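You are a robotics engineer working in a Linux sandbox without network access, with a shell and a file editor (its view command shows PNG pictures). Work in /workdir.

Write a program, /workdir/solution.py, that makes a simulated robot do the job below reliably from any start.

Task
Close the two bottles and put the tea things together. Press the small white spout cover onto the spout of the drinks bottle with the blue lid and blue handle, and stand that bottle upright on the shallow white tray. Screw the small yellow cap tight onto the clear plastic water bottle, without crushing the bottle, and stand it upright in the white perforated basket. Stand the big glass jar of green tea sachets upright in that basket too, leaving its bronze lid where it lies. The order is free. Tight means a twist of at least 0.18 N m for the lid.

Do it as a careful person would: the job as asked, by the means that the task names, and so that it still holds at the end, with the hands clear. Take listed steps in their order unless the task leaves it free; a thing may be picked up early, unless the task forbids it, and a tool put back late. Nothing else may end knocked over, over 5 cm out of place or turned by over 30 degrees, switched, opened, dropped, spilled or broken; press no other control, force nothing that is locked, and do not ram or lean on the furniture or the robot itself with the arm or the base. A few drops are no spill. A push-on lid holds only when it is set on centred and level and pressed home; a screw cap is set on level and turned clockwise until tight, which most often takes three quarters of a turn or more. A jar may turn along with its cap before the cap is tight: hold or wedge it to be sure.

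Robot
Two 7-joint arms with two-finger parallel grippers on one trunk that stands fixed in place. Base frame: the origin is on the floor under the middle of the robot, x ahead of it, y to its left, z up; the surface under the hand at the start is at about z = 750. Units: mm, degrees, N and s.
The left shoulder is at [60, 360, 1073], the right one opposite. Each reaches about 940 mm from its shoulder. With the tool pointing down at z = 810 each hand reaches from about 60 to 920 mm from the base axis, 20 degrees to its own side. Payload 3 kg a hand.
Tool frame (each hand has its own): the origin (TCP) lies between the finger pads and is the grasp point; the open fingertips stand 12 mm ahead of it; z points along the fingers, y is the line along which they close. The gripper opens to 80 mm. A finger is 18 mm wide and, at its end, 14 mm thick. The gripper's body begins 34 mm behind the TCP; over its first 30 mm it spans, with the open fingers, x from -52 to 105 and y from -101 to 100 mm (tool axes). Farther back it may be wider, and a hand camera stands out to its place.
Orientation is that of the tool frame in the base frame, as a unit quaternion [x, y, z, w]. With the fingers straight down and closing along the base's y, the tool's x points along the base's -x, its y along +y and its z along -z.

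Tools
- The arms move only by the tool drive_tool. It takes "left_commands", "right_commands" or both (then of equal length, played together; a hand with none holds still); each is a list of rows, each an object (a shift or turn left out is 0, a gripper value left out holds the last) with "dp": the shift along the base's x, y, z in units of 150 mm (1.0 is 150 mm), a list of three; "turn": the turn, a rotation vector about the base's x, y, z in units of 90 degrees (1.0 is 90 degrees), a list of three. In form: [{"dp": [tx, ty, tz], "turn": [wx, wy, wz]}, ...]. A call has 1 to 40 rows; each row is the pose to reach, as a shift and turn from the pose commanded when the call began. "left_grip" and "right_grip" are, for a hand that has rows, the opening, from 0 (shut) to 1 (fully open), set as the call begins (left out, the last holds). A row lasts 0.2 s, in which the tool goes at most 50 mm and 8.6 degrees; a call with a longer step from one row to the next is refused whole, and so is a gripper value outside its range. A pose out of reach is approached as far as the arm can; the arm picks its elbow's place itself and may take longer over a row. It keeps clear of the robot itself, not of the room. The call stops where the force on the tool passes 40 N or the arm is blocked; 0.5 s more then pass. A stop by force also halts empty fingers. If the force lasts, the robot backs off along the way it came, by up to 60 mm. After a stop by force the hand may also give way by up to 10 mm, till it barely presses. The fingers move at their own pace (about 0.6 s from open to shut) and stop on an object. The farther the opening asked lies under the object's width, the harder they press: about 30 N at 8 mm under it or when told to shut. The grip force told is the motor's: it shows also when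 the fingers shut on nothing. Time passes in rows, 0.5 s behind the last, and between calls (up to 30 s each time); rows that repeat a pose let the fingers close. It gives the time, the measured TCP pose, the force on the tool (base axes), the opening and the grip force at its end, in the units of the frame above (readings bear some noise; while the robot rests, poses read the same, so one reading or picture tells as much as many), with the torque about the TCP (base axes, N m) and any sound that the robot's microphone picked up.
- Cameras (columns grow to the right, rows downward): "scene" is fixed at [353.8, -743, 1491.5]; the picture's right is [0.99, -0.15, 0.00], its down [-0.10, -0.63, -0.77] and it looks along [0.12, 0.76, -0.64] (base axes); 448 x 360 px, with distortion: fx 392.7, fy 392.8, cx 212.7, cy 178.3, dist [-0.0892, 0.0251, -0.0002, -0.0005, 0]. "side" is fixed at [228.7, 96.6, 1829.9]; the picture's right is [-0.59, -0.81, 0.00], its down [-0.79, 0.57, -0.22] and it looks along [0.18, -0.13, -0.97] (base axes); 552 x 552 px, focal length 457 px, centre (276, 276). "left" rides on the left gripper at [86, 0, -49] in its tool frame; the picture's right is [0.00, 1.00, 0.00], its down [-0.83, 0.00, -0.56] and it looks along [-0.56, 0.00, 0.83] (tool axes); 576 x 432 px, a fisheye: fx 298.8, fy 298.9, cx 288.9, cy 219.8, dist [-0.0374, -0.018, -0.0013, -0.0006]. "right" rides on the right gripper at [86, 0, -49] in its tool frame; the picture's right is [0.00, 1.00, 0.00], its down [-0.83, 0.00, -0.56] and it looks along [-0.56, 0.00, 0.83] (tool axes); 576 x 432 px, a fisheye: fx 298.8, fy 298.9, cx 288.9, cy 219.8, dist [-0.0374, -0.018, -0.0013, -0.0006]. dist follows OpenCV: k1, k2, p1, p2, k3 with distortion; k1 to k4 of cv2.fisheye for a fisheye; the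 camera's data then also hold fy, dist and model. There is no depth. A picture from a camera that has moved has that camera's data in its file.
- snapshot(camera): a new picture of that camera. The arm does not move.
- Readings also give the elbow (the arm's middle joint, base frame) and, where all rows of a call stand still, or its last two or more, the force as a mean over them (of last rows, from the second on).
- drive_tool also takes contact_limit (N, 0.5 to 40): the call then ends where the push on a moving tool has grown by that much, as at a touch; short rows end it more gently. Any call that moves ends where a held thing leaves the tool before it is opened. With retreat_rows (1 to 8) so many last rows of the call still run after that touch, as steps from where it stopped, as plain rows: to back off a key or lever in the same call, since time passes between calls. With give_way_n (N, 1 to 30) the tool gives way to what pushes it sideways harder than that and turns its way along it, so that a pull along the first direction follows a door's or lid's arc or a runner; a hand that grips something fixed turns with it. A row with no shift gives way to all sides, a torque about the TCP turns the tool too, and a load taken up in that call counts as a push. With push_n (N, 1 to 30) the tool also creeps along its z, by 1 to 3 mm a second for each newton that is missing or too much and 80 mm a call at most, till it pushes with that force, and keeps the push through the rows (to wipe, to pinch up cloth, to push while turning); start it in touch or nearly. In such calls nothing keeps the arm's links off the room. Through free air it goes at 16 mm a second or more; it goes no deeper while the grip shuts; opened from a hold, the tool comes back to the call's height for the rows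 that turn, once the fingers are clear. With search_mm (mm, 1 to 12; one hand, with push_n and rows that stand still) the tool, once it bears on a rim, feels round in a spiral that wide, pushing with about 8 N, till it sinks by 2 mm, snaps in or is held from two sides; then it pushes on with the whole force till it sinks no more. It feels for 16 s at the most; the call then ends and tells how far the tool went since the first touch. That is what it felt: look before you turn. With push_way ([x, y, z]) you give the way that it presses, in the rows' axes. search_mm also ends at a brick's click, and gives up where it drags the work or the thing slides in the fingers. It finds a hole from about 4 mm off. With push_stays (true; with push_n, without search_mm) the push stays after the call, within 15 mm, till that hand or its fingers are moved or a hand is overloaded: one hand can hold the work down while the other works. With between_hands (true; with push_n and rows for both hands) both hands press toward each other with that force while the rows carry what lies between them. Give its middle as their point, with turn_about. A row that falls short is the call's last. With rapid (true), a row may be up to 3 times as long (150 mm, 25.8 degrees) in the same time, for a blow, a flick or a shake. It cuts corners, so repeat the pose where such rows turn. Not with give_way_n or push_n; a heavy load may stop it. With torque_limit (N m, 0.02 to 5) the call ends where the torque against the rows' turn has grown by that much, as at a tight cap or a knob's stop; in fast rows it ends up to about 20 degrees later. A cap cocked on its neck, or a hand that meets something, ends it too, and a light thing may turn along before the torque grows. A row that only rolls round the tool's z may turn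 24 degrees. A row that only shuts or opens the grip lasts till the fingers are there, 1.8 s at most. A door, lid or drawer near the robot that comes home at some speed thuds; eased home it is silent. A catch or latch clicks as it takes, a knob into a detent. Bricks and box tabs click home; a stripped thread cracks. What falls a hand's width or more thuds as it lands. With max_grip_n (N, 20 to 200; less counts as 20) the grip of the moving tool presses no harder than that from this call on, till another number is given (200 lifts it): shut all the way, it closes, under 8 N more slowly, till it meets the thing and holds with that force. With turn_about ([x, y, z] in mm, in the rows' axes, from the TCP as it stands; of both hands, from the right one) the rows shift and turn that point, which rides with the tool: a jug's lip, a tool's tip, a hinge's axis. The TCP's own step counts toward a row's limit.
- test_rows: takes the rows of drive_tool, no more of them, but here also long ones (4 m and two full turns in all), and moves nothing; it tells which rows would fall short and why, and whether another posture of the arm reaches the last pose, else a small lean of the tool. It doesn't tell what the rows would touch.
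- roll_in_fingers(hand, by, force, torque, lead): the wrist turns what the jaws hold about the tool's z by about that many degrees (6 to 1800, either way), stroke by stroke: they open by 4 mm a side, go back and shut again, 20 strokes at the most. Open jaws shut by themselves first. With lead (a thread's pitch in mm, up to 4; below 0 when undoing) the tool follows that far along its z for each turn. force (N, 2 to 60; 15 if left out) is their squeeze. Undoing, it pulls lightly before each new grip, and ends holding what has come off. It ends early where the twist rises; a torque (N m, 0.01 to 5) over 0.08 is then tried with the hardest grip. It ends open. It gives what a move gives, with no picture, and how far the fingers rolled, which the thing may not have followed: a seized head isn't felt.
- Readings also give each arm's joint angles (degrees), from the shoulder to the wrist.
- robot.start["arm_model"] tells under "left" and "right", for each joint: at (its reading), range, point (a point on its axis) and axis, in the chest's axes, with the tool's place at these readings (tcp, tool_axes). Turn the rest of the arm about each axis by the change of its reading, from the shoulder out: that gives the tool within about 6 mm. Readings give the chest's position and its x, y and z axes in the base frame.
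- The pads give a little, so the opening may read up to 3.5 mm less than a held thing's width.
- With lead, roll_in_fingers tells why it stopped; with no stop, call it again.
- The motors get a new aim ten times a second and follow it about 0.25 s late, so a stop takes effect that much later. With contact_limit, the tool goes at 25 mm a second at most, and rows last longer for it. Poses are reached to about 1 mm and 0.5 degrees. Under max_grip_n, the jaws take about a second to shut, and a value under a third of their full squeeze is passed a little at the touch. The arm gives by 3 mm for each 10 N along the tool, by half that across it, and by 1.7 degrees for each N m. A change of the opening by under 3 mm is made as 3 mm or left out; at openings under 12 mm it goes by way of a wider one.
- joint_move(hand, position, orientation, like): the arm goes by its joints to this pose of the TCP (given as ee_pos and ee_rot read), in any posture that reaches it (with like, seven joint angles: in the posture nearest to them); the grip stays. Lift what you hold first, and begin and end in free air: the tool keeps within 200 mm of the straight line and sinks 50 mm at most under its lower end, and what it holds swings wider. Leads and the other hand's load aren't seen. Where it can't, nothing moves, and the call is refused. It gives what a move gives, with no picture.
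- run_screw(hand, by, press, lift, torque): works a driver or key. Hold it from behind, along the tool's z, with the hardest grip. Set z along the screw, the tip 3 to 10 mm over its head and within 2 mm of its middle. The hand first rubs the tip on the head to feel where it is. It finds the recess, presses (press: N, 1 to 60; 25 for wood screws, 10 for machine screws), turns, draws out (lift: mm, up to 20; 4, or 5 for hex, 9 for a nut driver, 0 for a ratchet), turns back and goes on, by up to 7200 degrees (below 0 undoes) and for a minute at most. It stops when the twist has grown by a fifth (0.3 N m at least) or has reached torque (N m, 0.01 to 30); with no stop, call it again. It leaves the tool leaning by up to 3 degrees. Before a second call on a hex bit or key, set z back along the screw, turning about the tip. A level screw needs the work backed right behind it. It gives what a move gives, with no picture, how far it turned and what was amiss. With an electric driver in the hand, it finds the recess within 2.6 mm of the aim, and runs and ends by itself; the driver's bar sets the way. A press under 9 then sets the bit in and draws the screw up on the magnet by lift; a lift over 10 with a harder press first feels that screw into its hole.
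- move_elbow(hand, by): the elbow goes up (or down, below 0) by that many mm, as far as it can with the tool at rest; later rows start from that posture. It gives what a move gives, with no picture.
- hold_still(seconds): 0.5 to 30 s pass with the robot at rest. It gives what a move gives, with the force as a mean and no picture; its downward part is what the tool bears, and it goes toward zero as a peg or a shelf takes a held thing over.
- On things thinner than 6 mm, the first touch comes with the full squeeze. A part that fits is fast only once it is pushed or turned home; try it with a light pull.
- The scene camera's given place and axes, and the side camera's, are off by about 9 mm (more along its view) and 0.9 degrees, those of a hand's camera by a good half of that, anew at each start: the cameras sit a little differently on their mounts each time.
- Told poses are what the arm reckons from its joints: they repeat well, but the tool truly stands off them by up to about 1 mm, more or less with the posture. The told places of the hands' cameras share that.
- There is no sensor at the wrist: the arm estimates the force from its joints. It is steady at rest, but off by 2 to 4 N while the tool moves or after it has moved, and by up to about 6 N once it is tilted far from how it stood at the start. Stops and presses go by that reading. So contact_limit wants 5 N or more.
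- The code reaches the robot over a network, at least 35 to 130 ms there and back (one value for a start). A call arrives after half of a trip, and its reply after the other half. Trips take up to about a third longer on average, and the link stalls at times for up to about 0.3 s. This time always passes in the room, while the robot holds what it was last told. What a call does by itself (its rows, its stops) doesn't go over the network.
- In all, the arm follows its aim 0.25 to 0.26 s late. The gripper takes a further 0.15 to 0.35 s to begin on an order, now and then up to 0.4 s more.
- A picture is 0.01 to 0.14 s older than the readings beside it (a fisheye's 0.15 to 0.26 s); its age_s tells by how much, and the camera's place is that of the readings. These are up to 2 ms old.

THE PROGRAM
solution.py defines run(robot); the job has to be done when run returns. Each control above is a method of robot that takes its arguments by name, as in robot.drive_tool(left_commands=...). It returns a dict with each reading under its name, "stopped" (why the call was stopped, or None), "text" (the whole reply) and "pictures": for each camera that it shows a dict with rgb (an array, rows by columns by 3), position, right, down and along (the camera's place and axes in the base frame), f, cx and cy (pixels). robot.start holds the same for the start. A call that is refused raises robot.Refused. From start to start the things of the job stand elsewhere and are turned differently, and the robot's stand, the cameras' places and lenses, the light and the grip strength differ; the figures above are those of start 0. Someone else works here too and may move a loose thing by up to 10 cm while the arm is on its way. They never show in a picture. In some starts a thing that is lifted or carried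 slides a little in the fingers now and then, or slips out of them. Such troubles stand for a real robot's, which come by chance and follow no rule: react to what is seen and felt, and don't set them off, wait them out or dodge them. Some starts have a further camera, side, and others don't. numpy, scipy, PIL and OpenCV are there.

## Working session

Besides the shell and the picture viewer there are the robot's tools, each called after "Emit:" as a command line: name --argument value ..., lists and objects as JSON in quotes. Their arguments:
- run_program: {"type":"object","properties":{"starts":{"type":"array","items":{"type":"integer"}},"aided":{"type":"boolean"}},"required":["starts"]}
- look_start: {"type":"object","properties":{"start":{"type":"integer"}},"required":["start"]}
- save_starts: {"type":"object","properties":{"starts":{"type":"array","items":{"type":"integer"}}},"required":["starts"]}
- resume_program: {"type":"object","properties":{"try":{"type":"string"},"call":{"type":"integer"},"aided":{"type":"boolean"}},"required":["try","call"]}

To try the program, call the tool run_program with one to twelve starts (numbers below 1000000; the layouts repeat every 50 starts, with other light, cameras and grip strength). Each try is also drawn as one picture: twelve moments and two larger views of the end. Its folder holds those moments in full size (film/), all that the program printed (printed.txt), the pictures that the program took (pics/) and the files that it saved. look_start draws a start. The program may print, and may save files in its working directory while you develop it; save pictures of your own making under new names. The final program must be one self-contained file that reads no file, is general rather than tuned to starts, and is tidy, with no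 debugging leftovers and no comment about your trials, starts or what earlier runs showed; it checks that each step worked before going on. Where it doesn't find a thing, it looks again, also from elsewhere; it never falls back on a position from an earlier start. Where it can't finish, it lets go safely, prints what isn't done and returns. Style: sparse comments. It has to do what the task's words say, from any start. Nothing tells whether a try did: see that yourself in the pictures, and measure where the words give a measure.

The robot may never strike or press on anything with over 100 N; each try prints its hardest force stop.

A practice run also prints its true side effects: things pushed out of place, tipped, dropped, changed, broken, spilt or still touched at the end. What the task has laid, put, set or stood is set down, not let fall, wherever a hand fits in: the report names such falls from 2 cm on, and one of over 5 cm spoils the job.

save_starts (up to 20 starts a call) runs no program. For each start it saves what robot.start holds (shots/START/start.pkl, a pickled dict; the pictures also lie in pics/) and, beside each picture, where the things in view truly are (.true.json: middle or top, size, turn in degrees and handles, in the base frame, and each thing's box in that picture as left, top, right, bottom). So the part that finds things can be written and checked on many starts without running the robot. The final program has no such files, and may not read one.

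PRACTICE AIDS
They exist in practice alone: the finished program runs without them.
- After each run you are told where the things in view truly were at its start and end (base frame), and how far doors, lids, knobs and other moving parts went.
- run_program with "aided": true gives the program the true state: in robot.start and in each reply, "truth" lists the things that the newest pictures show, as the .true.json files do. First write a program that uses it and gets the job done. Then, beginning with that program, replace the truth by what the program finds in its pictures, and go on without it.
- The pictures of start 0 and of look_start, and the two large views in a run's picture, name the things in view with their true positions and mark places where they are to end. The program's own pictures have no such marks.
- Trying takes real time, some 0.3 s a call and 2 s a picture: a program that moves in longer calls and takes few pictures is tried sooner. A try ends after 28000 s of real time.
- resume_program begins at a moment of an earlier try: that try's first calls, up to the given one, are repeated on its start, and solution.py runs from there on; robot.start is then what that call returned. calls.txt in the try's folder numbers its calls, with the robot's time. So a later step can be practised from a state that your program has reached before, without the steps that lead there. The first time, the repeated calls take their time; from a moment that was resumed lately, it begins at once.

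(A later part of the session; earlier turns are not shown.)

```bash
cd /workdir; cat src/20_rig.py
```

```text
CELL = 12.0
CELLS = mesh(np.arange(170, 1070, CELL), np.arange(-620, 560, CELL))
LINKS = cKDTree(CELLS).query_pairs(2.3 * CELL, output_type="ndarray").T


def cheapest_path(toll, start, goal):
    """A smooth line over the cells from start to goal for the least toll."""
    a, b = LINKS
    weights = np.linalg.norm(CELLS[a] - CELLS[b], axis=1) * (toll[a] + toll[b]) / 2
    first, last = (np.linalg.norm(CELLS - p, axis=1).argmin() for p in (start, goal))
    graph = csr_matrix((weights, (a, b)), (len(CELLS),) * 2)
    cost, toward = dijkstra(graph, directed=False, indices=last, return_predecessors=True)
    cells = [first]
    while cells[-1] != last:
        cells.append(toward[cells[-1]])
    xy = np.r_[[start], CELLS[cells[1:-1]].reshape(-1, 2), [goal]]
    xy = np.stack([np.interp(np.arange(0, len(xy) - 0.9, 0.5), np.arange(len(xy)), c) for c in xy.T], 1)
    for _ in range(8):
        xy[1:-1] = (xy[:-2] + 2 * xy[1:-1] + xy[2:]) / 4
    return xy, cost[first]


class Rig:
    """Moves the arms, keeping them clear of the known things and of each other."""

    MARGIN = 10.0

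    def __init__(self, robot, world):
        self.robot, self.world = robot, world
        self.state, self.heard = robot.start, ""
        chest = np.array(robot.start["chest position"], float)
        self.arms = {h: Arm(robot.start["arm_model"][h], chest) for h in HANDS}
        self.angles = {h: np.zeros(2) for h in HANDS}
        self.home = {h: make_pose((430, 250 * SIDE[h]), 1130, 0) for h in HANDS}
        self.parked = {h: make_pose((260, 530 * SIDE[h]), 1150, 0) for h in HANDS}
        self.home_q = {h: self.follow(h, [self.home[h]])[0][-1] for h in HANDS}

    def pose(self, hand):
        axes = Rotation.from_quat(self.state[hand + "_ee_rot"]).as_matrix()
        angles = np.degrees(np.arctan2([-axes[0, 1], -axes[2, 0]], [axes[1, 1], -axes[2, 2]]))
        return np.r_[self.state[hand + "_ee_pos"], self.angles[hand] + wrap(angles - self.angles[hand])]

    def joints(self, hand):
        return np.radians(self.state[hand + "_joint angles"])

    def gap(self, hand):
        return self.state[hand + "_finger_gap"]

    def force(self, hand):
        return np.array(self.state[hand + "_wrist_force"], float)

    def twist(self, hand):
        return self.state[hand + "_moment"][2]

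    def call(self, control, **args):
        try:
            self.state = getattr(self.robot, control)(**args)
        except self.robot.Refused as refusal:
            raise Setback(f"{control} was refused: {refusal}") from refusal
        self.heard += " ".join(line for line in self.state["text"].splitlines() if line.startswith("heard"))
        for hand in HANDS:
            self.angles[hand] = self.pose(hand)[3:]
        return self.state

    def drive(self, hand, poses, gap=None, **options):
        """Play the poses as rows; returns why it stopped, or None."""
        poses = np.asarray(poses, float)
        while len(poses):
            now = self.pose(hand)
            n = min(36, np.argmax(np.r_[np.linalg.norm(poses[:, 3:] - now[3:], axis=1), 999] > 150))
            back = Rotation.from_quat(self.state[hand + "_ee_rot"]).inv()
            turns = (Rotation.from_matrix(tool_axes(poses[:n])) * back).as_rotvec(degrees=True)
            rows = np.c_[(poses[:n, :3] - now[:3]) / 150, turns / 90]
            rows = np.r_[np.linspace(0, rows[0], int(np.linalg.norm(turns[0]) / 8) + 2)[1:-1], rows]
            args = {hand + "_commands": [{"dp": row[:3].tolist(), "turn": row[3:].tolist()} for row in rows]}
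            if gap is not None:
                args[hand + "_grip"] = float(np.clip(gap / 80, 0, 1))
            stopped = self.call("drive_tool", **args, **options)["stopped"]
            if stopped:
                return stopped
            poses = poses[n:]
        return None

    def stay(self, hand, rows, gap=None, **options):
        args = {} if gap is None else {hand + "_grip": float(np.clip(gap / 80, 0, 1))}
        return self.call("drive_tool", **{hand + "_commands": [{"dp": [0, 0, 0]}] * rows}, **args, **options)

    def grip(self, hand, gap, **options):
        self.stay(hand, 5, gap, **options)
        return self.gap(hand)

    def move(self, hand, points, gap=None, step=40.0, turn=7.5, within=2.0):
        """Go through the points in free air, and make up what the last one is missed by."""
        points = list(np.atleast_2d(points))
        for _ in range(4):
            path = sample_path([self.pose(hand)] + points, step, turn)
            stopped = self.drive(hand, np.r_[path, path[-1:]], gap)
            if stopped:
                raise Setback(f"the {hand} arm was stopped on its way: {stopped}")
            points = points[-1:]
            miss = self.pose(hand) - points[0]
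            if np.linalg.norm(miss[:3]) < within and np.abs(miss[3:]).max() < 1.0:
                return
        if np.linalg.norm(miss[:3]) > 6 or np.abs(miss[3:]).max() > 3:
            raise Setback(f"the {hand} arm fell short")

    def feel(self, hand, goal, limit=7.0, step=5.0):
        """Move slowly; True if something was touched before the goal."""
        path = sample_path([self.pose(hand), goal], step, 4)
        return bool(self.drive(hand, path, contact_limit=limit))

    def follow(self, hand, points, start=None, q=None):
        """The postures that the arm would pass through, the poses, and whether all are in reach."""
        arm = self.arms[hand]
        path = sample_path([self.pose(hand) if start is None else start] + list(points), 30, 10)
        q, out, ok = self.joints(hand) if q is None else q, [], True
        for pose in path:
            q, short = arm.solve(pose[None], q)
            out.append(q[0])
            ok = ok and short[0] < 2 and arm.strain(q[0]) < 1
            if not ok:
                break
        return np.array(out), path[:len(out)], ok

    def postures(self, hand, poses):
        """The posture for each pose as reached from home, and its strain."""
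        arm, q, home = self.arms[hand], self.home_q[hand], self.home[hand]
        for k in np.linspace(0.125, 1, 8):
            between = home + (poses - home) * [k, k, k, min(1, 1.5 * k), k * k]
            q, short = arm.solve(between, q, 3 if k < 1 else 10)
        return q, np.where(short < 2, arm.strain(q), 9.0)

    def clearance(self, hand, q, poses, gap, target=None, solids=None, other=None):
        """Room round the arm in each posture; the fingers may come near the target."""
        arm, mate = self.arms[hand], self.arms[OTHER[hand]]
        balls, fingers = arm.balls(q), finger_balls(gap)
        solids = solids or self.world.solids([target])
        room = np.minimum(solids.gap(balls, arm.radii), (balls[..., 2] - arm.radii).min(-1) - TABLE + 4)
        room = np.minimum(room, solids.gap(place_balls(poses, fingers), fingers[:, 3]) + 4)
        if target in self.world.things:
            own = Solids([(x, y, 0, 0, 0, r, 0, top) for x, y, r, top in self.world.things[target].columns()])
            room = np.minimum(room, own.gap(balls, arm.radii) + 12)
        theirs = mate.balls(self.joints(OTHER[hand]) if other is None else other)
        between = np.linalg.norm(balls[..., None, :] - theirs, axis=-1) - arm.radii[:, None] - mate.radii
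        return np.minimum(room, between.min((-1, -2)) - 5)

    def rate(self, hand, poses, gap, rise=60.0, **context):
        """Cost of working at each pose and coming at it from above; inf where that can't be done."""
        arm = self.arms[hand]
        q, strain = self.postures(hand, poses)
        cost = np.full(len(poses), np.inf)
        ok = np.flatnonzero(strain < 0.9)
        if len(ok):
            q, poses, strain = q[ok], poses[ok], strain[ok]
            room = self.clearance(hand, q, poses, gap, **context)
            for k in (0.5, 1):
                q, short = arm.solve(poses + UP * rise * k, q)
                strain = np.maximum(strain, np.where(short < 2, arm.strain(q), 9))
                room = np.minimum(room, self.clearance(hand, q, poses + UP * rise * k, gap, **context))
            cost[ok] = np.where((strain < 0.9) & (room > self.MARGIN),
                                3 * strain ** 2 + 3 * np.clip(1 - (room - self.MARGIN) / 30, 0, 1) ** 2, np.inf)
        return cost

    def routes(self, hand, start, goal):
        """Ways from start to goal, the plain ones first."""
        yield [goal]
        for z in (max(start[2], goal[2]), 1020, 1070, 1130):
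            a, b = (np.r_[p[:2], max(z, p[2]), p[3:]] for p in (start, goal))
            yield [a, b, goal]
        yield [a, self.home[hand], b, goal]
        rng, detours = np.random.default_rng(0), []
        for _ in range(300):
            a, b = (p + UP * rng.uniform(0, 60) + np.r_[-rng.uniform(0, 130) * tool_axes(p)[:, 2], 0, 0]
                    * (p[2] < 1120) for p in (start, goal))
            x, y, z, turn, lean = rng.uniform((330, 0, 950, -0.3, -0.5), (620, 520, 1160, 1.3, 1))
            hub = make_pose((x, y * SIDE[hand]), z, start[3] + np.clip(turn, 0, 1) * (goal[3] - start[3]),
                            max(lean, 0) * (start[4] + goal[4]))
            detours.append([a, hub, b, goal] if rng.random() < 0.7 else [hub, goal])
        yield from sorted(detours, key=lambda route: np.linalg.norm(np.diff([start] + route, axis=0), axis=1).sum())

    def drift(self, hand, q, pose):
        """How far the shoulder and wrist are turned from their usual posture for this pose."""
        return np.degrees(np.abs(q - self.postures(hand, pose[None])[0][0]))[[0, 2, 4]].max()

    def best_route(self, hand, goal, width, onward=(), target=None):
        """A clear route after which the onward poses can be reached, and the drift that it ends with."""
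        start = self.pose(hand)
        here = self.clearance(hand, self.joints(hand), start, width)
        allowed = max(45, self.drift(hand, self.joints(hand), start) + 10)
        best = (-np.inf, None, np.inf)
        for count, route in enumerate(self.routes(hand, start, goal)):
            if best[0] >= -count / 15:
                break
            q, path, ok = self.follow(hand, route)
            if not ok:
                continue
            room = self.clearance(hand, q, path, width)
            away = [np.linalg.norm((path - p) * [1, 1, 1, 2, 2], axis=1) for p in (start, goal)]
            wanted = np.minimum(30, np.minimum(here - 2 + away[0] / 5, max(room[-1], self.MARGIN) - 3 + away[1] / 5))
            later_q, later, ok = self.follow(hand, [*onward] or [goal], goal, q[-1])
            later_room = self.clearance(hand, later_q, later, width, target).min()
            if ok and (room > min(here - 2, 4)).all() and later_room > 2:
                drift = self.drift(hand, q[-1], goal)
                score = min(0, (room - wanted).min(), later_room - self.MARGIN) - max(0, drift - allowed) / 5
                best = max(best, (score, route, drift), key=lambda option: option[0])
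        return best[1:]

    def travel(self, hand, goal, gap=None, **context):
        route = self.best_route(hand, goal, max(self.gap(hand), gap or 0), **context)[0]
        if route is None:
            raise Setback(f"there is no clear way for the {hand} hand")
        self.move(hand, route, gap)

    def unwind(self, hand):
        """Undo the drift of the shoulder where the upper arm is upright, so that the tool stays put."""
        pose = make_pose((560, 130 * SIDE[hand]), 1130, 0)
        self.travel(hand, pose)
        self.call("move_elbow", hand=hand, by=400)
        usual = self.postures(hand, pose[None])[0][0]
        balls = self.arms[hand].balls(np.linspace(self.joints(hand), usual, 12))[:, -len(HAND_BALLS):]
        note('unwind', np.degrees(self.joints(hand)), np.abs(balls - balls[0]).max())  #D
        if np.abs(balls - balls[0]).max() < 45:
            self.call("joint_move", hand=hand, position=pose[:3].tolist(), orientation=[0, 1, 0, 0],
                      like=np.degrees(usual).tolist())

    def park(self, hand):
        if np.abs(self.pose(hand) - self.parked[hand]).max() > 10:
            if self.best_route(hand, self.parked[hand], self.gap(hand))[1] > 40:
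                with suppress(Setback):
                    self.unwind(hand)
            self.travel(hand, self.parked[hand])

    def carry_route(self, hand, name, start, goal, q=None):
        """A low way for the held thing, round tall things and over flat ones, and its cost."""
        thing, solids = self.world.things[name], self.world.solids([name])
        columns = np.array(thing.columns())[[0, -1] if name == "blue" else [0]]
        offsets = turned(columns[:, :2] - start[:2], -start[3])
        height = solids.top - TABLE
        low = height < 100

        def assess(xy):
            gone, left = (np.linalg.norm(xy - p[:2], axis=1) for p in (start, goal))
            az = start[3] + (goal[3] - start[3]) * np.clip(1.4 * gone / (gone + left + 1e-9) - 0.2, 0, 1)
            beside = np.min([solids.plan_distance(xy + turned(o, az)) - c[2] for o, c in zip(offsets, columns)], 0)
            lift = np.where((beside < 18) & low, height + 24, 19).max(1)
            poses = make_pose(xy, start[2] - (thing.foot - TABLE), az, start[4])
            balls = place_balls(poses + UP * lift[:, None], HAND_BALLS)
            return poses, lift, np.minimum(beside[:, ~low].min(1), solids.gap(balls, HAND_BALLS[:, 3]))

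        ends = np.array([start[:2], goal[:2]])
        least = min(12, assess(ends)[2].min() - 2)
        poses, lift, room = assess(CELLS)
        wrist = poses[:, :2] - 250 * np.sin(np.radians(start[4])) * heading(poses[:, 3])
        reach = np.linalg.norm(wrist - self.arms[hand].points[0, :2], axis=1)
        off_table = np.maximum(self.world.corner[0] + 50 - CELLS[:, 0], 0)
        toll = 1 + lift / 40 + 12 * np.clip(1 - room / 40, 0, 1) ** 2 + 500 * (room < least)
        toll += (np.maximum(np.abs(reach - 490) - 240, 0) + off_table) / 5
        xy, cost = cheapest_path(toll, *ends)
        poses, lift, room = assess(xy)
        along = np.r_[0, np.linalg.norm(np.diff(xy, axis=0), axis=1).cumsum()]
        poses[:, 2] += (lift - 1.5 * np.maximum(np.abs(along[:, None] - along) - 12, 0)).max(1)
        qs, path, ok = self.follow(hand, np.r_[poses[:-1:3], poses[-1:]], start, q)
        if ok and room.min() > least - 1 and self.clearance(hand, qs, path, 30, solids=solids).min() > 6:
            return poses, cost
        return None, np.inf

    def glide(self, hand, poses, speed=22.0):
        """Follow the poses smoothly, speeding up and slowing down gently."""
        poses = np.r_[[self.pose(hand)], poses]
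        along = np.r_[0, np.linalg.norm(np.diff(poses, axis=0) * [1, 1, 1, 4, 4], axis=1).cumsum()]
        marks, v = [0.0], 0.0
        while marks[-1] < along[-1]:
            v = min(speed, v + 4, np.sqrt(8 * (along[-1] - marks[-1])) + 1)
            marks.append(min(marks[-1] + v, along[-1]))
        return self.drive(hand, np.stack([np.interp(marks[1:] + marks[-1:], along, c) for c in poses.T], 1))
```

```bash
cd /workdir; cat src/40_job.py
```

```text
# How things are taken: (height of the TCP, opening beforehand, width held, greatest lean).
GRIPS = {
    "water": (207, 58, 28, 70),
    "capped": (213, 60, 31, 40),
    "jar": (187, 30, 4.6, 30),
    "blue": (186, 40, 11, 30),
    "covered": (196, 46, 23, 20),
    "cap": (14, 54, 31, 40),
    "cover": (25, 46, 23, 40),
}
CLOSED = {"water": "capped", "blue": "covered"}
PARTS = {"water": "cap", "blue": "cover"}
HEADINGS = np.arange(-210, 91, 15)
HOVER = 60.0
HOLD_Z, HOLD_LEAN, HOLD_WIDTH = TABLE + 132, 80.0, 61.0
CAP_SEAT = 206.5
TIGHT = 0.3


def spread(spots, apart, most):
    """The first few spots that lie apart from one another."""
    kept = []
    for spot in spots:
        if all(np.linalg.norm(spot - other) > apart for other in kept):
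            kept.append(spot)
            if len(kept) == most:
                break
    return kept


class Job:
    def __init__(self, robot):
        self.world = World()
        self.things = self.world.things
        self.rig = Rig(robot, self.world)
        self.eyes = Eyes(self.rig)
        self.done, self.missing = set(), []
        self.load = {}
        Rec.job = self  #D

    def grip_of(self, name):
        return GRIPS[CLOSED[name] if name in CLOSED and self.things[name].closed else name]

    def ways(self, hand, name):
        """Ways to take a thing: (heading, lean, side of the jar's rim)."""
        lean = self.grip_of(name)[3]
        return mesh(HEADINGS * SIDE[hand], np.arange(-lean, lean + 1, 10), (-1, 1) if name == "jar" else (0,))

    def grasp_pose(self, thing, way):
        az, lean, side = np.moveaxis(way, -1, 0)
        xy = thing.xy + thing.grip + JAR_RIM * side[..., None] * heading(az + 90)
        tips = heading(np.abs(lean)) @ (12, 9)
        return make_pose(xy, thing.foot + np.maximum(self.grip_of(thing.name)[0], tips + 2), az, lean)

    def rate_ways(self, hand, thing, ways, **context):
        cost = self.rig.rate(hand, self.grasp_pose(thing, ways), self.grip_of(thing.name)[1], HOVER, **context)
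        return cost + np.abs(ways[:, 1]) / 25 + np.abs(ways[:, 0] + 30 * SIDE[hand]) / 200

    def straight_way(self, hand, thing, **context):
        """The least cost of taking a thing straight from above, and the way."""
        ways = mesh(HEADINGS * SIDE[hand], [0], [0])
        cost = self.rate_ways(hand, thing, ways, target=thing.name, **context)
        return cost.min(), ways[cost.argmin()]

    def landing(self, name, goal, turn):
        thing = self.things[name]
        return Thing(name, goal.xy, thing.yaw + turn, goal.foot, turned(thing.grip, turn), thing.closed)

    def plan_transfer(self, name, goals):
        """The best hand, way to take, way to set down and goal; None if there is none."""
        rig, thing, solids = self.rig, self.things[name], self.world.solids([name])
        best = (np.inf, None)
        for hand in HANDS:
            ways = self.ways(hand, name)
            pick = self.rate_ways(hand, thing, ways, target=name)
            if not np.isfinite(pick).any():
                continue
            turn = ways[:, 0] - ways[:, :1]
            same = (ways[:, None, 1:] == ways[:, 1:]).all(-1) & (np.abs(turn) < 140)
            for goal in goals:
                place = self.rate_ways(hand, goal, ways, solids=solids)
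                pairs = np.where(same, pick[:, None] + place + np.abs(turn) / 150, np.inf)
                for _ in range(5):
                    i, j = np.unravel_index(pairs.argmin(), pairs.shape)
                    if pairs[i, j] >= best[0]:
                        break
                    start = self.grasp_pose(thing, ways[i])
                    end = self.grasp_pose(self.landing(name, goal, turn[i, j]), ways[j])
                    effort = rig.carry_route(hand, name, start, end, rig.postures(hand, start[None])[0][0])[1]
                    if pairs[i, j] + effort / 300 < best[0]:
                        best = (pairs[i, j] + effort / 300, (hand, ways[i], ways[j], goal))
                    if np.isfinite(effort):
                        break
                    near = [(np.abs(ways - ways[k]) <= (30, 10, 0)).all(1) for k in (i, j)]
                    pairs[np.ix_(*near)] = np.inf
        return best[1]

    def holds(self, hand, name):
        return abs(self.rig.gap(hand) - self.grip_of(name)[2]) < 3.6

    def let_go(self, hand, name):
        self.rig.grip(hand, self.grip_of(name)[1])
        self.load.pop(hand, None)
        self.rig.move(hand, self.rig.pose(hand) + UP * HOVER)

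    def take(self, hand, name, way):
        rig, known = self.rig, self.things[name]
        grasp = self.grasp_pose(known, way)
        rig.travel(hand, grasp + UP * HOVER, self.grip_of(name)[1], onward=[grasp], target=name)
        for rise in (34, None):
            thing = self.eyes.look(hand, name)
            if np.linalg.norm(thing.xy - known.xy) > 20:
                raise Setback(f"the {name} has moved")
            if rise:
                rig.move(hand, self.grasp_pose(thing, way) + UP * rise, self.grip_of(name)[1], within=1.0)
        grasp = self.grasp_pose(thing, way)
        if np.linalg.norm((rig.pose(hand) - grasp)[:2]) > 1.0:
            rig.move(hand, np.r_[grasp[:2], rig.pose(hand)[2], grasp[3:]], within=1.0)
        if not rig.feel(hand, grasp):
            rig.grip(hand, 0, max_grip_n=200)
            if self.holds(hand, name):
                self.load[hand] = name
                return grasp
        self.let_go(hand, name)
        raise Setback(f"the {name} wasn't gripped")

    def set_down(self, hand, name, end):
        rig = self.rig
        if rig.pose(hand)[2] > end[2] + 26:
            rig.glide(hand, [end + UP * 22], 12)
        for limit in (5, 9):
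            touched = rig.feel(hand, end - UP * 6, limit, 3)
            note('set down', name, touched, rig.pose(hand) - end, rig.gap(hand))  #D
            if rig.pose(hand)[2] < end[2] + 6:
                break
        held = self.holds(hand, name)
        self.let_go(hand, name)
        if not held:
            raise Setback(f"the {name} slipped out of the fingers")

    def carry(self, hand, name, route):
        """Carry the held thing along the route, keeping track of where it is."""
        rig, thing, start = self.rig, self.things[name], self.rig.pose(hand)
        stopped = rig.glide(hand, route)
        now = rig.pose(hand)
        turn = now[3] - start[3]
        there = Thing(name, now[:2] + turned(thing.xy - start[:2], turn), foot=thing.foot + now[2] - start[2])
        self.things[name] = self.landing(name, there, turn)
        if stopped or not self.holds(hand, name):
            st(rig, hand, 'LOST'); Rec.tag = 'lost'; rig.robot.snapshot(camera=hand); tr(name)  #D
            raise Setback(f"the {name} didn't arrive: {stopped}")

    def transfer(self, name, plan, box=None):
        """Carry out the plan; if that fails, the thing goes back to where it was."""
        rig, (hand, way, last, goal) = self.rig, plan
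        note('transfer', name, hand, way, last, self.things[name].xy, goal.xy)  #D
        grasp = self.take(hand, name, way)
        end = self.grasp_pose(self.landing(name, goal, last[0] - way[0]), last)
        route = rig.carry_route(hand, name, grasp, end)[0]
        if route is None:
            self.let_go(hand, name)
            raise Setback(f"there is no way to carry the {name}")
        self.done.discard(name)
        try:
            self.carry(hand, name, route)
            if box:
                self.eyes.confirm(hand, box)
        except Setback:
            if self.holds(hand, name):
                now, end = rig.pose(hand), grasp
                back = route[np.linalg.norm(route - now, axis=1).argmin()::-1]
                self.carry(hand, name, back + UP * np.maximum(now[2] - back[:, 2:3], 0))
            raise
        finally:
            self.things[name].foot = self.world.floor(self.things[name].xy)
            if self.holds(hand, name):
                self.set_down(hand, name, np.r_[rig.pose(hand)[:2], end[2], rig.pose(hand)[3:]])
            else:
                self.let_go(hand, name)
        rig.park(hand)

    def plan_relay(self, name, goals):
        """A transfer to a spot from which one of the goals can be reached."""
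        thing = self.things[name]
        spots, spare = self.world.free_spots(ROUND[name][0][0] + 10, [name], 30)
        detour = np.linalg.norm(spots - thing.xy, axis=1) + np.linalg.norm(spots - goals[0].xy, axis=1)
        cost = np.linalg.norm(spots - (560, 0), axis=1) + detour - 2 * np.minimum(spare, 60)
        for spot in spread(spots[np.argsort(cost)], 60, 10):
            plan = self.plan_transfer(name, [Thing(name, spot)])
            if plan:
                self.things[name] = self.landing(name, plan[3], plan[2][0] - plan[1][0])
                onward = self.plan_transfer(name, goals)
                self.things[name] = thing
                if onward:
                    return plan
        return None

    def move_thing(self, name, goals, box=None):
        """Carry it to one of the goals, by way of a spot in between where no hand reaches both."""
        for _ in range(2 if goals else 0):
            plan = self.plan_transfer(name, goals)
            if plan:
                return self.transfer(name, plan, box)
            plan = self.plan_relay(name, goals)
            if plan is None:
                break
            self.transfer(name, plan)
        raise Setback(f"the {name} can't be carried there now")

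    def inside(self, name, box):
        return (name in self.things and box in self.things
                and self.things[box].contains(self.things[name].xy, ROUND[name][0][0]))

    def slots(self, name, box):
        holder = self.things[box]
        foot = TABLE + BOXES[box][3]
        if box == "tray":
            return [Thing(name, holder.xy, foot=foot)]
        mate, offset = {"jar": ("water", 45), "water": ("jar", 69)}[name]
        sides = [-np.sign(holder.local(self.things[mate].xy)[0])] if self.inside(mate, box) else (-1, 1)
        return [Thing(name, holder.xy + s * offset * heading(holder.yaw), foot=foot) for s in sides]

    def put_in(self, name, box):
        self.move_thing(name, self.slots(name, box), box)
        self.done.add(name)

    def hold_pose(self, xy, az, back=0.0, rise=0.0):
        return make_pose(xy - (3 + back) * heading(az), HOLD_Z + rise, az, HOLD_LEAN)

    def stations(self, spots, bias):
        """Ways to work on the water bottle at these spots, best first: (spot, holder, its heading, the other's)."""
        rig, solids, cap = self.rig, self.world.solids(["water"]), self.things.get("cap")
        options = []
        if cap:
            bias = bias + 4 * np.clip(1 - (np.linalg.norm(spots - cap.xy, axis=1) - 140) / 50, 0, 2)

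        def fetching(hand, *extra):
            return self.straight_way(hand, cap, solids=self.world.solids(["cap", "water"], extra))[0] if cap else 0

        for holder in HANDS:
            if fetching(OTHER[holder]) < np.inf:
                grid = mesh(np.arange(len(spots)), -SIDE[holder] * np.arange(20, 121, 20))
                k, az = grid[:, 0].astype(int), grid[:, 1]
                cost = sum(rig.rate(holder, self.hold_pose(spots[k], az, back, rise), 80, 20, solids=solids)
                           for back, rise in ((0, 0), (20, 0), (65, 65))) * 0.7
                cost += bias[k] + np.abs(np.abs(az) - 85) / 60
                options += [(c, i, holder, a) for c, i, a in zip(cost, k, az) if np.isfinite(c)]
        for _, i, holder, az in sorted(options)[:120]:
            hand = OTHER[holder]
            posture = rig.postures(holder, self.hold_pose(spots[i], az)[None])[0][0]
            turns = np.arange(-180, 61, 30) * SIDE[hand]
            cost = rig.rate(hand, make_pose(spots[i], TABLE + 218, turns), 50, 80, solids=solids, other=posture)
            sweep = np.convolve(cost, np.ones(5), "valid") + np.abs(turns[2:-2] + 60 * SIDE[hand]) / 100
            if sweep.min() < np.inf and fetching(hand, Thing("water", spots[i])) < (np.inf if len(spots) == 1 else 2.5):
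                yield spots[i], holder, az, turns[2:-2][sweep.argmin()] - 45

    def station(self):
        """Bring the water bottle to where one hand can hold it while the other screws."""
        for _ in range(3):
            here = self.things["water"].xy
            for station in self.stations(here[None], np.zeros(1)):
                return station
            spots, spare = self.world.free_spots(33, ["water"], 25)
            bias = np.linalg.norm(spots - here, axis=1) / 150 + np.clip(1 - spare / 60, 0, 1)
            spots = spread((station[0] for station in self.stations(spots, bias)), 45, 4)
            if not spots:
                break
            self.move_thing("water", [Thing("water", spot) for spot in spots])
        raise Setback("there is no room to work on the water bottle")

    def roomy_spots(self, name, near, hands):
        """Spots where one of the hands can take the cap or cover straight from above, the nearest first."""
        spots, spare = self.world.free_spots(45, [name])
        cost = np.linalg.norm(spots - near, axis=1) - 3 * np.minimum(spare, 60)
        for spot in spread(spots[np.argsort(cost)], 50, 20):
            if any(self.straight_way(hand, Thing(name, spot))[0] < 2 for hand in hands):
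                yield Thing(name, spot)

    def lay_ready(self, name, hands, without=()):
        """Shift the cap or cover, if need be, to where one of the hands can take it straight from above."""
        part, solids = self.things[name], self.world.solids([name, *without])
        if all(self.straight_way(hand, part, solids=solids)[0] == np.inf for hand in hands):
            self.move_thing(name, list(islice(self.roomy_spots(name, part.xy, hands), 4)))

    def fetch(self, hand, name):
        """Pick up the cap or the cover."""
        cost, way = self.straight_way(hand, self.things[name])
        if cost == np.inf:
            raise Setback(f"the {name} can't be reached now")
        grasp = self.take(hand, name, way)
        self.rig.move(hand, grasp + UP * HOVER)
        del self.things[name]

    def put_back(self, hand, name):
        """Set the held cap or cover down on the table."""
        thing = next(self.roomy_spots(name, self.rig.pose(hand)[:2], [hand]), None)
        if thing is None:
            raise Setback(f"there is no room to put the {name} down")
        end = self.grasp_pose(thing, self.straight_way(hand, thing)[1])
        self.rig.travel(hand, end + UP * HOVER, onward=[end])
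        self.things[name] = thing
        self.set_down(hand, name, end)

    def seat(self, hand, name, onto, az, top, seat):
        """Lower the held cap or cover over the neck or spout, whose top and seat are given."""
        rig, depth = self.rig, GRIPS[name][0]
        for _ in range(3):
            for rise in (50, 14):
                thing = self.things[onto]
                rig.move(hand, make_pose(thing.xy + thing.grip, thing.foot + top + depth + rise, az), within=1.0)
                thing = self.eyes.look(hand, onto)
                slide = self.eyes.slide(name, depth)
            pose = make_pose(thing.xy + thing.grip - slide[:2], thing.foot + depth - slide[2], az)
            rig.move(hand, pose + UP * (top + 5), within=0.5)
            rig.feel(hand, pose + UP * (seat - 4), 5, 2)
            note('seat', name, rig.pose(hand)[2] - pose[2] - seat, slide)  #D
            if rig.pose(hand)[2] - pose[2] > (top + seat) / 2:
                rig.stay(hand, 5, push_n=6, search_mm=4)
                note('searched', rig.pose(hand) - pose - UP * seat)  #D
            if not self.holds(hand, name):
                raise Setback(f"the {name} slipped out of the fingers")
            if rig.pose(hand)[2] - pose[2] < seat + 3:
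                return
            rig.move(hand, rig.pose(hand) + UP * 15)
        raise Setback(f"the {name} doesn't go on")

    @contextmanager
    def steadying(self, holder, az):
        """One hand holds the water bottle lightly round its shoulder, watched by the other."""
        rig, hand = self.rig, OTHER[holder]
        before = self.eyes.look(hand, "water").xy
        onward = [self.hold_pose(before, az, back) for back in (20, 0)]
        rig.travel(holder, self.hold_pose(before, az, 65, 65), 80, onward=onward, target="water")
        xy = self.eyes.look(hand, "water").xy
        try:
            rig.move(holder, self.hold_pose(xy, az, 20), step=15)
            rig.feel(holder, self.hold_pose(xy, az))
            width = rig.grip(holder, 0, max_grip_n=20)
            st(rig, holder, 'hold')  #D
            if abs(width - HOLD_WIDTH) > 8:
                raise Setback("the water bottle wasn't gripped")
            yield
        finally:
            rig.grip(holder, 80, max_grip_n=200)
            rig.move(holder, [self.hold_pose(xy, az, 20), self.hold_pose(xy, az, 65, 65)], step=15)

    def tighten(self, hand):
        """Screw the seated cap down, then turn on until the holding hand feels that it is tight."""
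        rig, holder = self.rig, OTHER[hand]
        rig.stay(hand, 5, push_n=5)
        del self.load[hand]
        self.things["water"].closed = True
        try:
            reply = rig.call("roll_in_fingers", hand=hand, by=900, force=15, torque=TIGHT, lead=3)
            note('rolled', reply.get('fingers rolled'), reply['stopped'], rig.heard); tr('cap', 'water')  #D
            rig.grip(hand, 0, max_grip_n=200)
            rest = rig.twist(holder)
            for _ in range(8):
                rig.drive(hand, [rig.pose(hand) - [0, 0, 0, 3, 0]] * 5)
                note('twist', rest - rig.twist(holder), rig.twist(hand), rig.pose(hand), rig.gap(hand))  #D
                if rest - rig.twist(holder) > TIGHT:
                    return
            raise Setback("the cap didn't get tight")
        finally:
            self.let_go(hand, "cap")

    def screw_cap(self):
        rig = self.rig
        if self.things["water"].closed:
            self.things.pop("cap", None)
        else:
            self.lay_ready("cap", HANDS, ["water"])
        _, holder, hold_az, az = self.station()
        hand, bottle = OTHER[holder], self.things["water"]
        note('station', self.things['water'].xy, holder, hold_az, az)  #D
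        if not bottle.closed:
            self.fetch(hand, "cap")
        rig.travel(hand, make_pose(bottle.xy, TABLE + 330, az))
        with self.steadying(holder, hold_az):
            if hand in self.load:
                self.seat(hand, "cap", "water", az, MOUTH_Z, CAP_SEAT)
            else:
                self.take(hand, "water", np.array([az, 0, 0]))
            self.tighten(hand)
        if self.eyes.look(hand, "water").closed:
            self.done.add("cap")
        tr('cap', 'water')  #D

    def press_cover(self):
        rig, bottle = self.rig, self.things["blue"]
        ways = {hand: self.straight_way(hand, bottle) for hand in HANDS}
        hands = [hand for hand in HANDS if ways[hand][0] < np.inf]
        if not hands:
            raise Setback("no hand reaches the spout")
        if bottle.closed:
            hand = min(hands, key=lambda h: ways[h][0])
            self.take(hand, "blue", ways[hand][1])
        else:
            self.lay_ready("cover", hands)
            hand = min(hands, key=lambda h: ways[h][0] + self.straight_way(h, self.things["cover"])[0])
            note('cover', hand, ways[hand])  #D
            self.fetch(hand, "cover")
            grasp = self.grasp_pose(bottle, ways[hand][1])
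            rig.travel(hand, grasp + UP * 85, onward=[grasp + UP * 10], target="blue")
            self.seat(hand, "cover", "blue", grasp[3], SPOUT_Z, LID_Z)
        rig.heard = ""
        for force in (12, 18, 24, 30):
            rig.stay(hand, 8, push_n=force)
            st(rig, hand, f'push{force} {rig.heard}'); tr('cover')  #D
            if "snap" in rig.heard:
                break
        for step in (1, 3):
            if "snap" not in rig.heard:
                rig.feel(hand, rig.pose(hand) - UP * 16, 39, step)
                st(rig, hand, f'hard{step} {rig.heard}'); tr('cover')  #D
        self.let_go(hand, "cover")
        if not self.eyes.look(hand, "blue").closed or "snap" not in rig.heard:
            raise Setback("the cover didn't snap on")
        self.done.add("cover")

    def steps(self):
        """Each part of the job: (what it is, whether it is done, whether it may begin, how it is done)."""
        def known(*names):
            return all(name in self.things for name in names)

        def closing(text, part, bottle, ready, act):
            ready = ready and known(bottle) and (self.things[bottle].closed or known(part))
            return text, part in self.done, ready, act

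        def standing(text, name, box, ready):
            stands = name in self.done and name not in self.missing and self.inside(name, box)
            return text, stands, ready and known(name, box), lambda: self.put_in(name, box)

        return [
            closing("screw the cap tight onto the water bottle", "cap", "water", True, self.screw_cap),
            standing("stand the jar in the basket", "jar", "basket", True),
            standing("stand the water bottle in the basket", "water", "basket", "cap" in self.done),
            standing("stand the drinks bottle on the tray", "blue", "tray", True),
            closing("press the cover onto the spout", "cover", "blue", self.inside("blue", "tray"), self.press_cover),
        ]

    def clear_hands(self):
        """Put down a loose part that a hand still holds, and withdraw both hands."""
        for hand in sorted(HANDS, key=lambda h: -self.rig.pose(h)[2]):
            if hand in self.load:
                name = self.load[hand]
                if name in PARTS.values() and self.holds(hand, name):
                    self.put_back(hand, name)
                self.load.pop(hand, None)
            self.rig.park(hand)

    def survey(self):
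        names = [*BOXES, "jar", *PARTS]
        names += [part for name, part in PARTS.items() if not (name in self.things and self.things[name].closed)]
        self.missing = self.eyes.survey(names)

    def run(self):
        tries = Counter()
        while tries["clear the hands"] < 4:
            text = "clear the hands"
            try:
                if self.things:
                    self.clear_hands()
                self.survey()
                todo = [(tries[text] // 2, k, text, act) for k, (text, done, ready, act) in enumerate(self.steps())
                        if ready and not done and tries[text] < 5]
                if not todo:
                    break
                _, _, text, act = min(todo)
                note('STEP', text)  #D
                act()
            except Setback as why:
                note('SETBACK', why, _tb.format_exc().splitlines()[-4].strip())  #D
                print(f"setback ({text}): {why}")
            tries[text] += 1
        for text, done, _, _ in self.steps():
            if not done:
                print("not done:", text)


def run(robot):
    robot = Rec(robot)  #D
    Job(robot).run()
```

```bash
cd /workdir; cat src/25_view.py src/27_outline.py src/28_calib.py
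```

```text
# Colour measures on log colours taken relative to the table's wood.
LIGHT = np.float32([1, 1, 1]) / 3
COOL = np.float32([-1, 0, 1])
GREEN = np.float32([-0.5, 1, -0.5])


def ramp(value, low, high):
    return np.clip((value - low) / (high - low), 0, 1)


def picture_axes(picture):
    return Rotation.from_matrix(np.array([picture[k] for k in ("right", "down", "along")]).T).as_matrix()


class Camera:
    """What is learnt of a hand's camera: how it sits on its mount, and how it renders the wood."""

    def __init__(self, picture, tcp):
        self.offset = (np.array(picture["position"]) - tcp) @ picture_axes(picture)
        self.mount = np.zeros(6)
        self.wood = np.zeros(3, np.float32)


class View:
    """One picture of a hand's fisheye camera."""

    def __init__(self, picture, camera, pose, gap):
        self.camera, self.pose, self.gap = camera, pose, gap
        self.told_axes = picture_axes(picture)
        self.focal = np.array([picture["f"], picture.get("fy", picture["f"])])
        self.centre = np.array([picture["cx"], picture["cy"]])
        self.bend = np.r_[picture["dist"][::-1], 1]
        self.image = np.log(cv2.GaussianBlur(np.float32(picture["rgb"]), (0, 0), 0.6) + 8)
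        self.clear = cv2.circle(np.zeros(self.image.shape[:2], np.float32), self.centre.astype(int).tolist(), 284, 1, -1)
        hand = [mesh((-10, 10), s * (gap / 2 + np.array([-1, 14])), (-14, 9)) for s in (-1, 1)]
        hand += [mesh((-10, 10), s * (gap / 2 + np.array([10, 30])), (-12, -34)) for s in (-1, 1)]
        hand += [mesh((-30, 20), (y, y + 30), (-34, -45)) for y in range(-105, 100, 30)]
        self.hide(pose[:3] + part @ tool_axes(pose).T for part in hand)
        self.clear = cv2.erode(self.clear, np.ones((5, 5)), borderValue=0)

    def frame(self):
        mount = self.camera.mount
        return (self.pose[:3] + self.told_axes @ (self.camera.offset + mount[:3]),
                self.told_axes @ Rotation.from_rotvec(mount[3:], degrees=True).as_matrix())

    def rays(self, points):
        place, axes = self.frame()
        return (points - place) @ axes

    def project(self, points):
        q = self.rays(points)
        r = np.hypot(q[..., 0], q[..., 1]) + 1e-9
        angle = np.minimum(np.arctan2(r, q[..., 2]), 1.5)
        return q[..., :2] * (angle * np.polyval(self.bend, angle ** 2) / r)[..., None] * self.focal + self.centre

    def hide(self, hulls):
        """Leave out of the picture whatever lies in front of or behind these convex bodies."""
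        for hull in hulls:
            cv2.fillConvexPoly(self.clear, cv2.convexHull(np.int32(self.project(hull))), 0)

    def sample(self, pixels):
        """The colours at a table of pixels, and whether each is in sight."""
        pixels = np.float32(pixels)
        colours = cv2.remap(self.image, pixels, None, cv2.INTER_LINEAR) - self.camera.wood
        return colours, cv2.remap(self.clear, pixels, None, cv2.INTER_NEAREST)


class Chart:
    """A level grid over the work area, onto which pictures are laid."""

    def __init__(self, step):
        self.step = step
        self.xy = np.stack(np.meshgrid(np.arange(130, 1100, step), np.arange(-640, 640, step), indexing="ij"), -1)

    def lay(self, view, z):
        """The view's colours at height z, and how well it sees each cell (0 to 1)."""
        points = at_height(self.xy, z)
        colours, seen = view.sample(view.project(points))
        ray = points - view.frame()[0]
        return colours, seen * np.clip(500 * -ray[..., 2] / (ray ** 2).sum(-1), 0, 1).astype(np.float32) ** 2

    def blend(self, views, z, measure):
        """The mean over the views of a measure of colour at height z."""
        total = weight = 0
        for view in views:
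            colours, seen = self.lay(view, z)
            total, weight = total + measure(colours) * seen, weight + seen
        return total / (weight + 0.3)


# How an edge shows: (colour measure that is higher inside it, whether it may as well be lower).
YELLOWER, BLUER = (-4 * COOL, False), (4 * COOL, False)
WARMER, COOLER = (-8 * COOL, False), (8 * COOL, False)
WHITER = (6 * COOL + 4 * LIGHT, False)
DARKER, DRAWN = (-3 * LIGHT, False), (10 * LIGHT, True)


def own_axes(pose):
    """A thing's pose is given like a hand's, but its z points up."""
    return tool_axes(pose) * [-1, 1, -1]


def hoop(radius, z, angles=np.arange(0, 360, 8.0), flare=0.0):
    """Points of a level circle, the way along it and the way out of it."""
    return at_height(radius * heading(angles), z), at_height(heading(angles + 90), 0), at_height(heading(angles), flare)


def drum(eye, radius, low, high, ends=(True, True)):
    """The outline of an upright cylinder as the eye sees it."""
    toward = np.degrees(np.arctan2(eye[1], eye[0]))
    half = np.degrees(np.arccos(min(1, radius / np.hypot(*eye[:2]))))
    angles = np.arange(0, 360, 8.0)
    facing = np.abs(wrap(angles - toward)) < half
    parts = [hoop(radius, z, angles[facing != (flare * (eye[2] - z) > 0)], flare)
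             for z, flare, wanted in zip((low, high), (-1, 1), ends) if wanted]
    if half > 0:
        angles, z = mesh((toward - half, toward + half), np.arange(low + 1, high, 0.14 * radius)).T
        points, _, out = hoop(radius, z, angles)
        parts.append((points, 0 * points + (0, 0, 1), out))
    return tuple(np.concatenate(column) for column in zip(*parts))


def border(length, width, z, corner=25):
    """The straight sides of a level rectangle."""
    parts = []
    for angle, reach, side in zip((0, 90, 180, 270), (length, width) * 2, (width, length) * 2):
        points, along, out = hoop(reach / 2, z, np.full(int(side / 10), float(angle)))
        parts.append((points + along * np.linspace(-1, 1, len(points))[:, None] * (side / 2 - corner), along, out))
    return tuple(np.concatenate(column) for column in zip(*parts))


def support(views, shape, poses, blur=0.0, in_hand=False):
    """How well the pictures show the shape's edges at each pose: 0 for not at all, up to 1."""
    middle = poses[len(poses) // 2]
    axes, total, count = own_axes(middle), 0, 0
    for view in views:
        eye = view.frame()[0]
        for (points, along, out), (measure, either) in shape((eye - middle[:3]) @ axes):
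            here = middle[:3] + points @ axes.T
            pixels = view.project(here)
            seen = view.sample(pixels[None])[1][0] + in_hand > 0
            if not seen.any():
                continue
            along, out = (view.project(here + v @ axes.T)[seen] - pixels[seen] for v in (along, out))
            along = unit(along)
            across = turned(along, 90)
            across *= np.sign((across * out).sum(1))[:, None]
            reach = np.maximum(1.2, 0.7 * blur * view.focal[0] / np.linalg.norm(here[seen] - eye, axis=1))[:, None]
            pixels = view.project(poses[:, None, :3] + points[seen] @ own_axes(poses).transpose(0, 2, 1))
            step, stray = ((view.sample(pixels - reach * v)[0] - view.sample(pixels + reach * v)[0]) @ measure
                           for v in (across, along))
            total = total + (((abs(step) if either else step) - abs(stray)) / (abs(step) + abs(stray) + 1)).sum(1)
            count += seen.sum()
    return total / (count + 8) + np.zeros(len(poses))


def align(views, shape, pose, span, in_hand=False):
    """The pose within the span that the pictures support best, and its support."""
    pose, span = np.array(pose, float), np.array(span, float)
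    n = {0: 1, 1: 8, 2: 8, 3: 4}.get(np.count_nonzero(span), 3)
    while True:
        shifts = mesh(*(np.linspace(-s, s, 2 * n + 1) if s else (0,) for s in span))
        poses = pose + np.c_[turned(shifts[:, :2], pose[3]), shifts[:, 2:]]
        blur = span[:3].max() / n
        scores = support(views, shape, poses, blur, in_hand)
        pose = poses[scores.argmax()]
        if blur < 0.2:
            return pose, scores.max()
        span *= min(0.5, 2 / n)
        n = min(n, 4)


# The outline of an open finger's pad as its camera sees it: (out from the jaw, back from the TCP).
PAD = [(0, -8.1), (9.3, -8.1), (9.3, 6), (-0.5, 14.8), (-7, 14.8)]


def grain_matches(views, search, half=14):
    """Patches of the table top that two views share: (views, rays, weights)."""
    chart, grains, usable = Chart(1.5), [], []
    for view in views:
        colours, seen = chart.lay(view, TABLE)
        light = colours @ LIGHT
        grains.append(np.tanh((cv2.GaussianBlur(light, (0, 0), 0.8) - cv2.GaussianBlur(light, (0, 0), 4)) / 0.03))
        usable.append(cv2.erode(seen, np.ones((2 * half + 1,) * 2)) > 0.2)
    wide, found = half + search, []
    for r, c in mesh(*(np.arange(wide, n - wide, 2 * half) for n in light.shape)).astype(int):
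        for i, j in combinations([k for k, mask in enumerate(usable) if mask[r, c]], 2):
            fit = cv2.matchTemplate(grains[j][r - wide:r + wide + 1, c - wide:c + wide + 1],
                                    grains[i][r - half:r + half + 1, c - half:c + half + 1], cv2.TM_CCOEFF_NORMED)
            _, peak, _, (v, u) = cv2.minMaxLoc(fit)
            if peak < 0.7 or not (0 < u < 2 * search and 0 < v < 2 * search):
                continue
            q = fit[u - 1:u + 2, v - 1:v + 2].astype(float)
            skew = (q[0, 2] + q[2, 0] - q[0, 0] - q[2, 2]) / 4
            bend = np.array([[2 * peak - q[0, 1] - q[2, 1], skew], [skew, 2 * peak - q[1, 0] - q[1, 2]]])
            sharpness, ways = np.linalg.eigh(bend)
            if sharpness[0] > 1e-4:
                shift = np.linalg.solve(bend, [(q[2, 1] - q[0, 1]) / 2, (q[1, 2] - q[1, 0]) / 2])
                spots = chart.xy[r, c] + [[0, 0], chart.step * (shift + (u, v) - search)]
                rays = [views[k].rays(at_height(s, TABLE)) for s, k in zip(spots, (i, j))]
                found.append(((i, j), rays, (ways * np.sqrt(sharpness / (1.02 - peak))).T))
    return [np.array(column) for column in zip(*found)]


def pad_matches(view, search):
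    """For each dark finger pad: the view, where the pad is, and the ray along which it is seen."""
    for side in (-1, 1):
        corners = np.array([(-9, side * (view.gap / 2 + y), z) for y, z in PAD])
        ways = np.repeat(np.diff(corners, axis=0), 8, 0)
        points = np.repeat(corners[:-1], 8, 0) + ways * np.tile(np.linspace(0.15, 0.85, 8), len(PAD) - 1)[:, None]
        middle = corners.mean(0)
        edges = [((points - middle, unit(ways), unit(points - middle)), DARKER)]
        pose = view.pose + np.r_[own_axes(view.pose) @ middle, 0, 0]
        seen, score = align([view], lambda eye: edges, pose, (0, search, search, 0, 0), True)
        if score > 0.3:
            yield view, pose[:3], unit(view.rays(seen[:3]))


def calibrate(views):
    """Set the cameras' mounts so that the views agree on the table's grain and on where the fingers are."""
    cameras = list(dict.fromkeys(view.camera for view in views))
    doubt = np.tile([4, 4, 4, 0.4, 0.4, 0.4], len(cameras))

    def misfit(x, scale):
        for camera, mount in zip(cameras, (x * doubt).reshape(-1, 6)):
            camera.mount = mount
        place, axes = (np.array(c)[pairs] for c in zip(*(view.frame() for view in views)))
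        way = (axes @ rays[..., None])[..., 0]
        spots = place[..., :2] + way[..., :2] * (TABLE - place[..., 2:]) / way[..., 2:]
        error = (weights @ (spots[:, 0] - spots[:, 1])[..., None]).ravel() / scale
        askew = np.ravel([np.cross(unit(view.rays(point)), ray) for view, point, ray in pads]) * 1000 / scale
        return np.r_[np.sign(error) * np.sqrt(np.log1p(error ** 2)), askew, x]

    x = np.concatenate([camera.mount for camera in cameras]) / doubt
    for search, scales in ((14, (6, 3, 1.5)), (4, (1, 0.6))):
        pairs, rays, weights = grain_matches(views, search)
        pads = [match for camera in cameras
                for match in pad_matches(next(view for view in views if view.camera is camera), search)]
        for scale in scales:
            x = least_squares(misfit, x, args=(scale,), ftol=1e-5).x
        misfit(x, 1)
```

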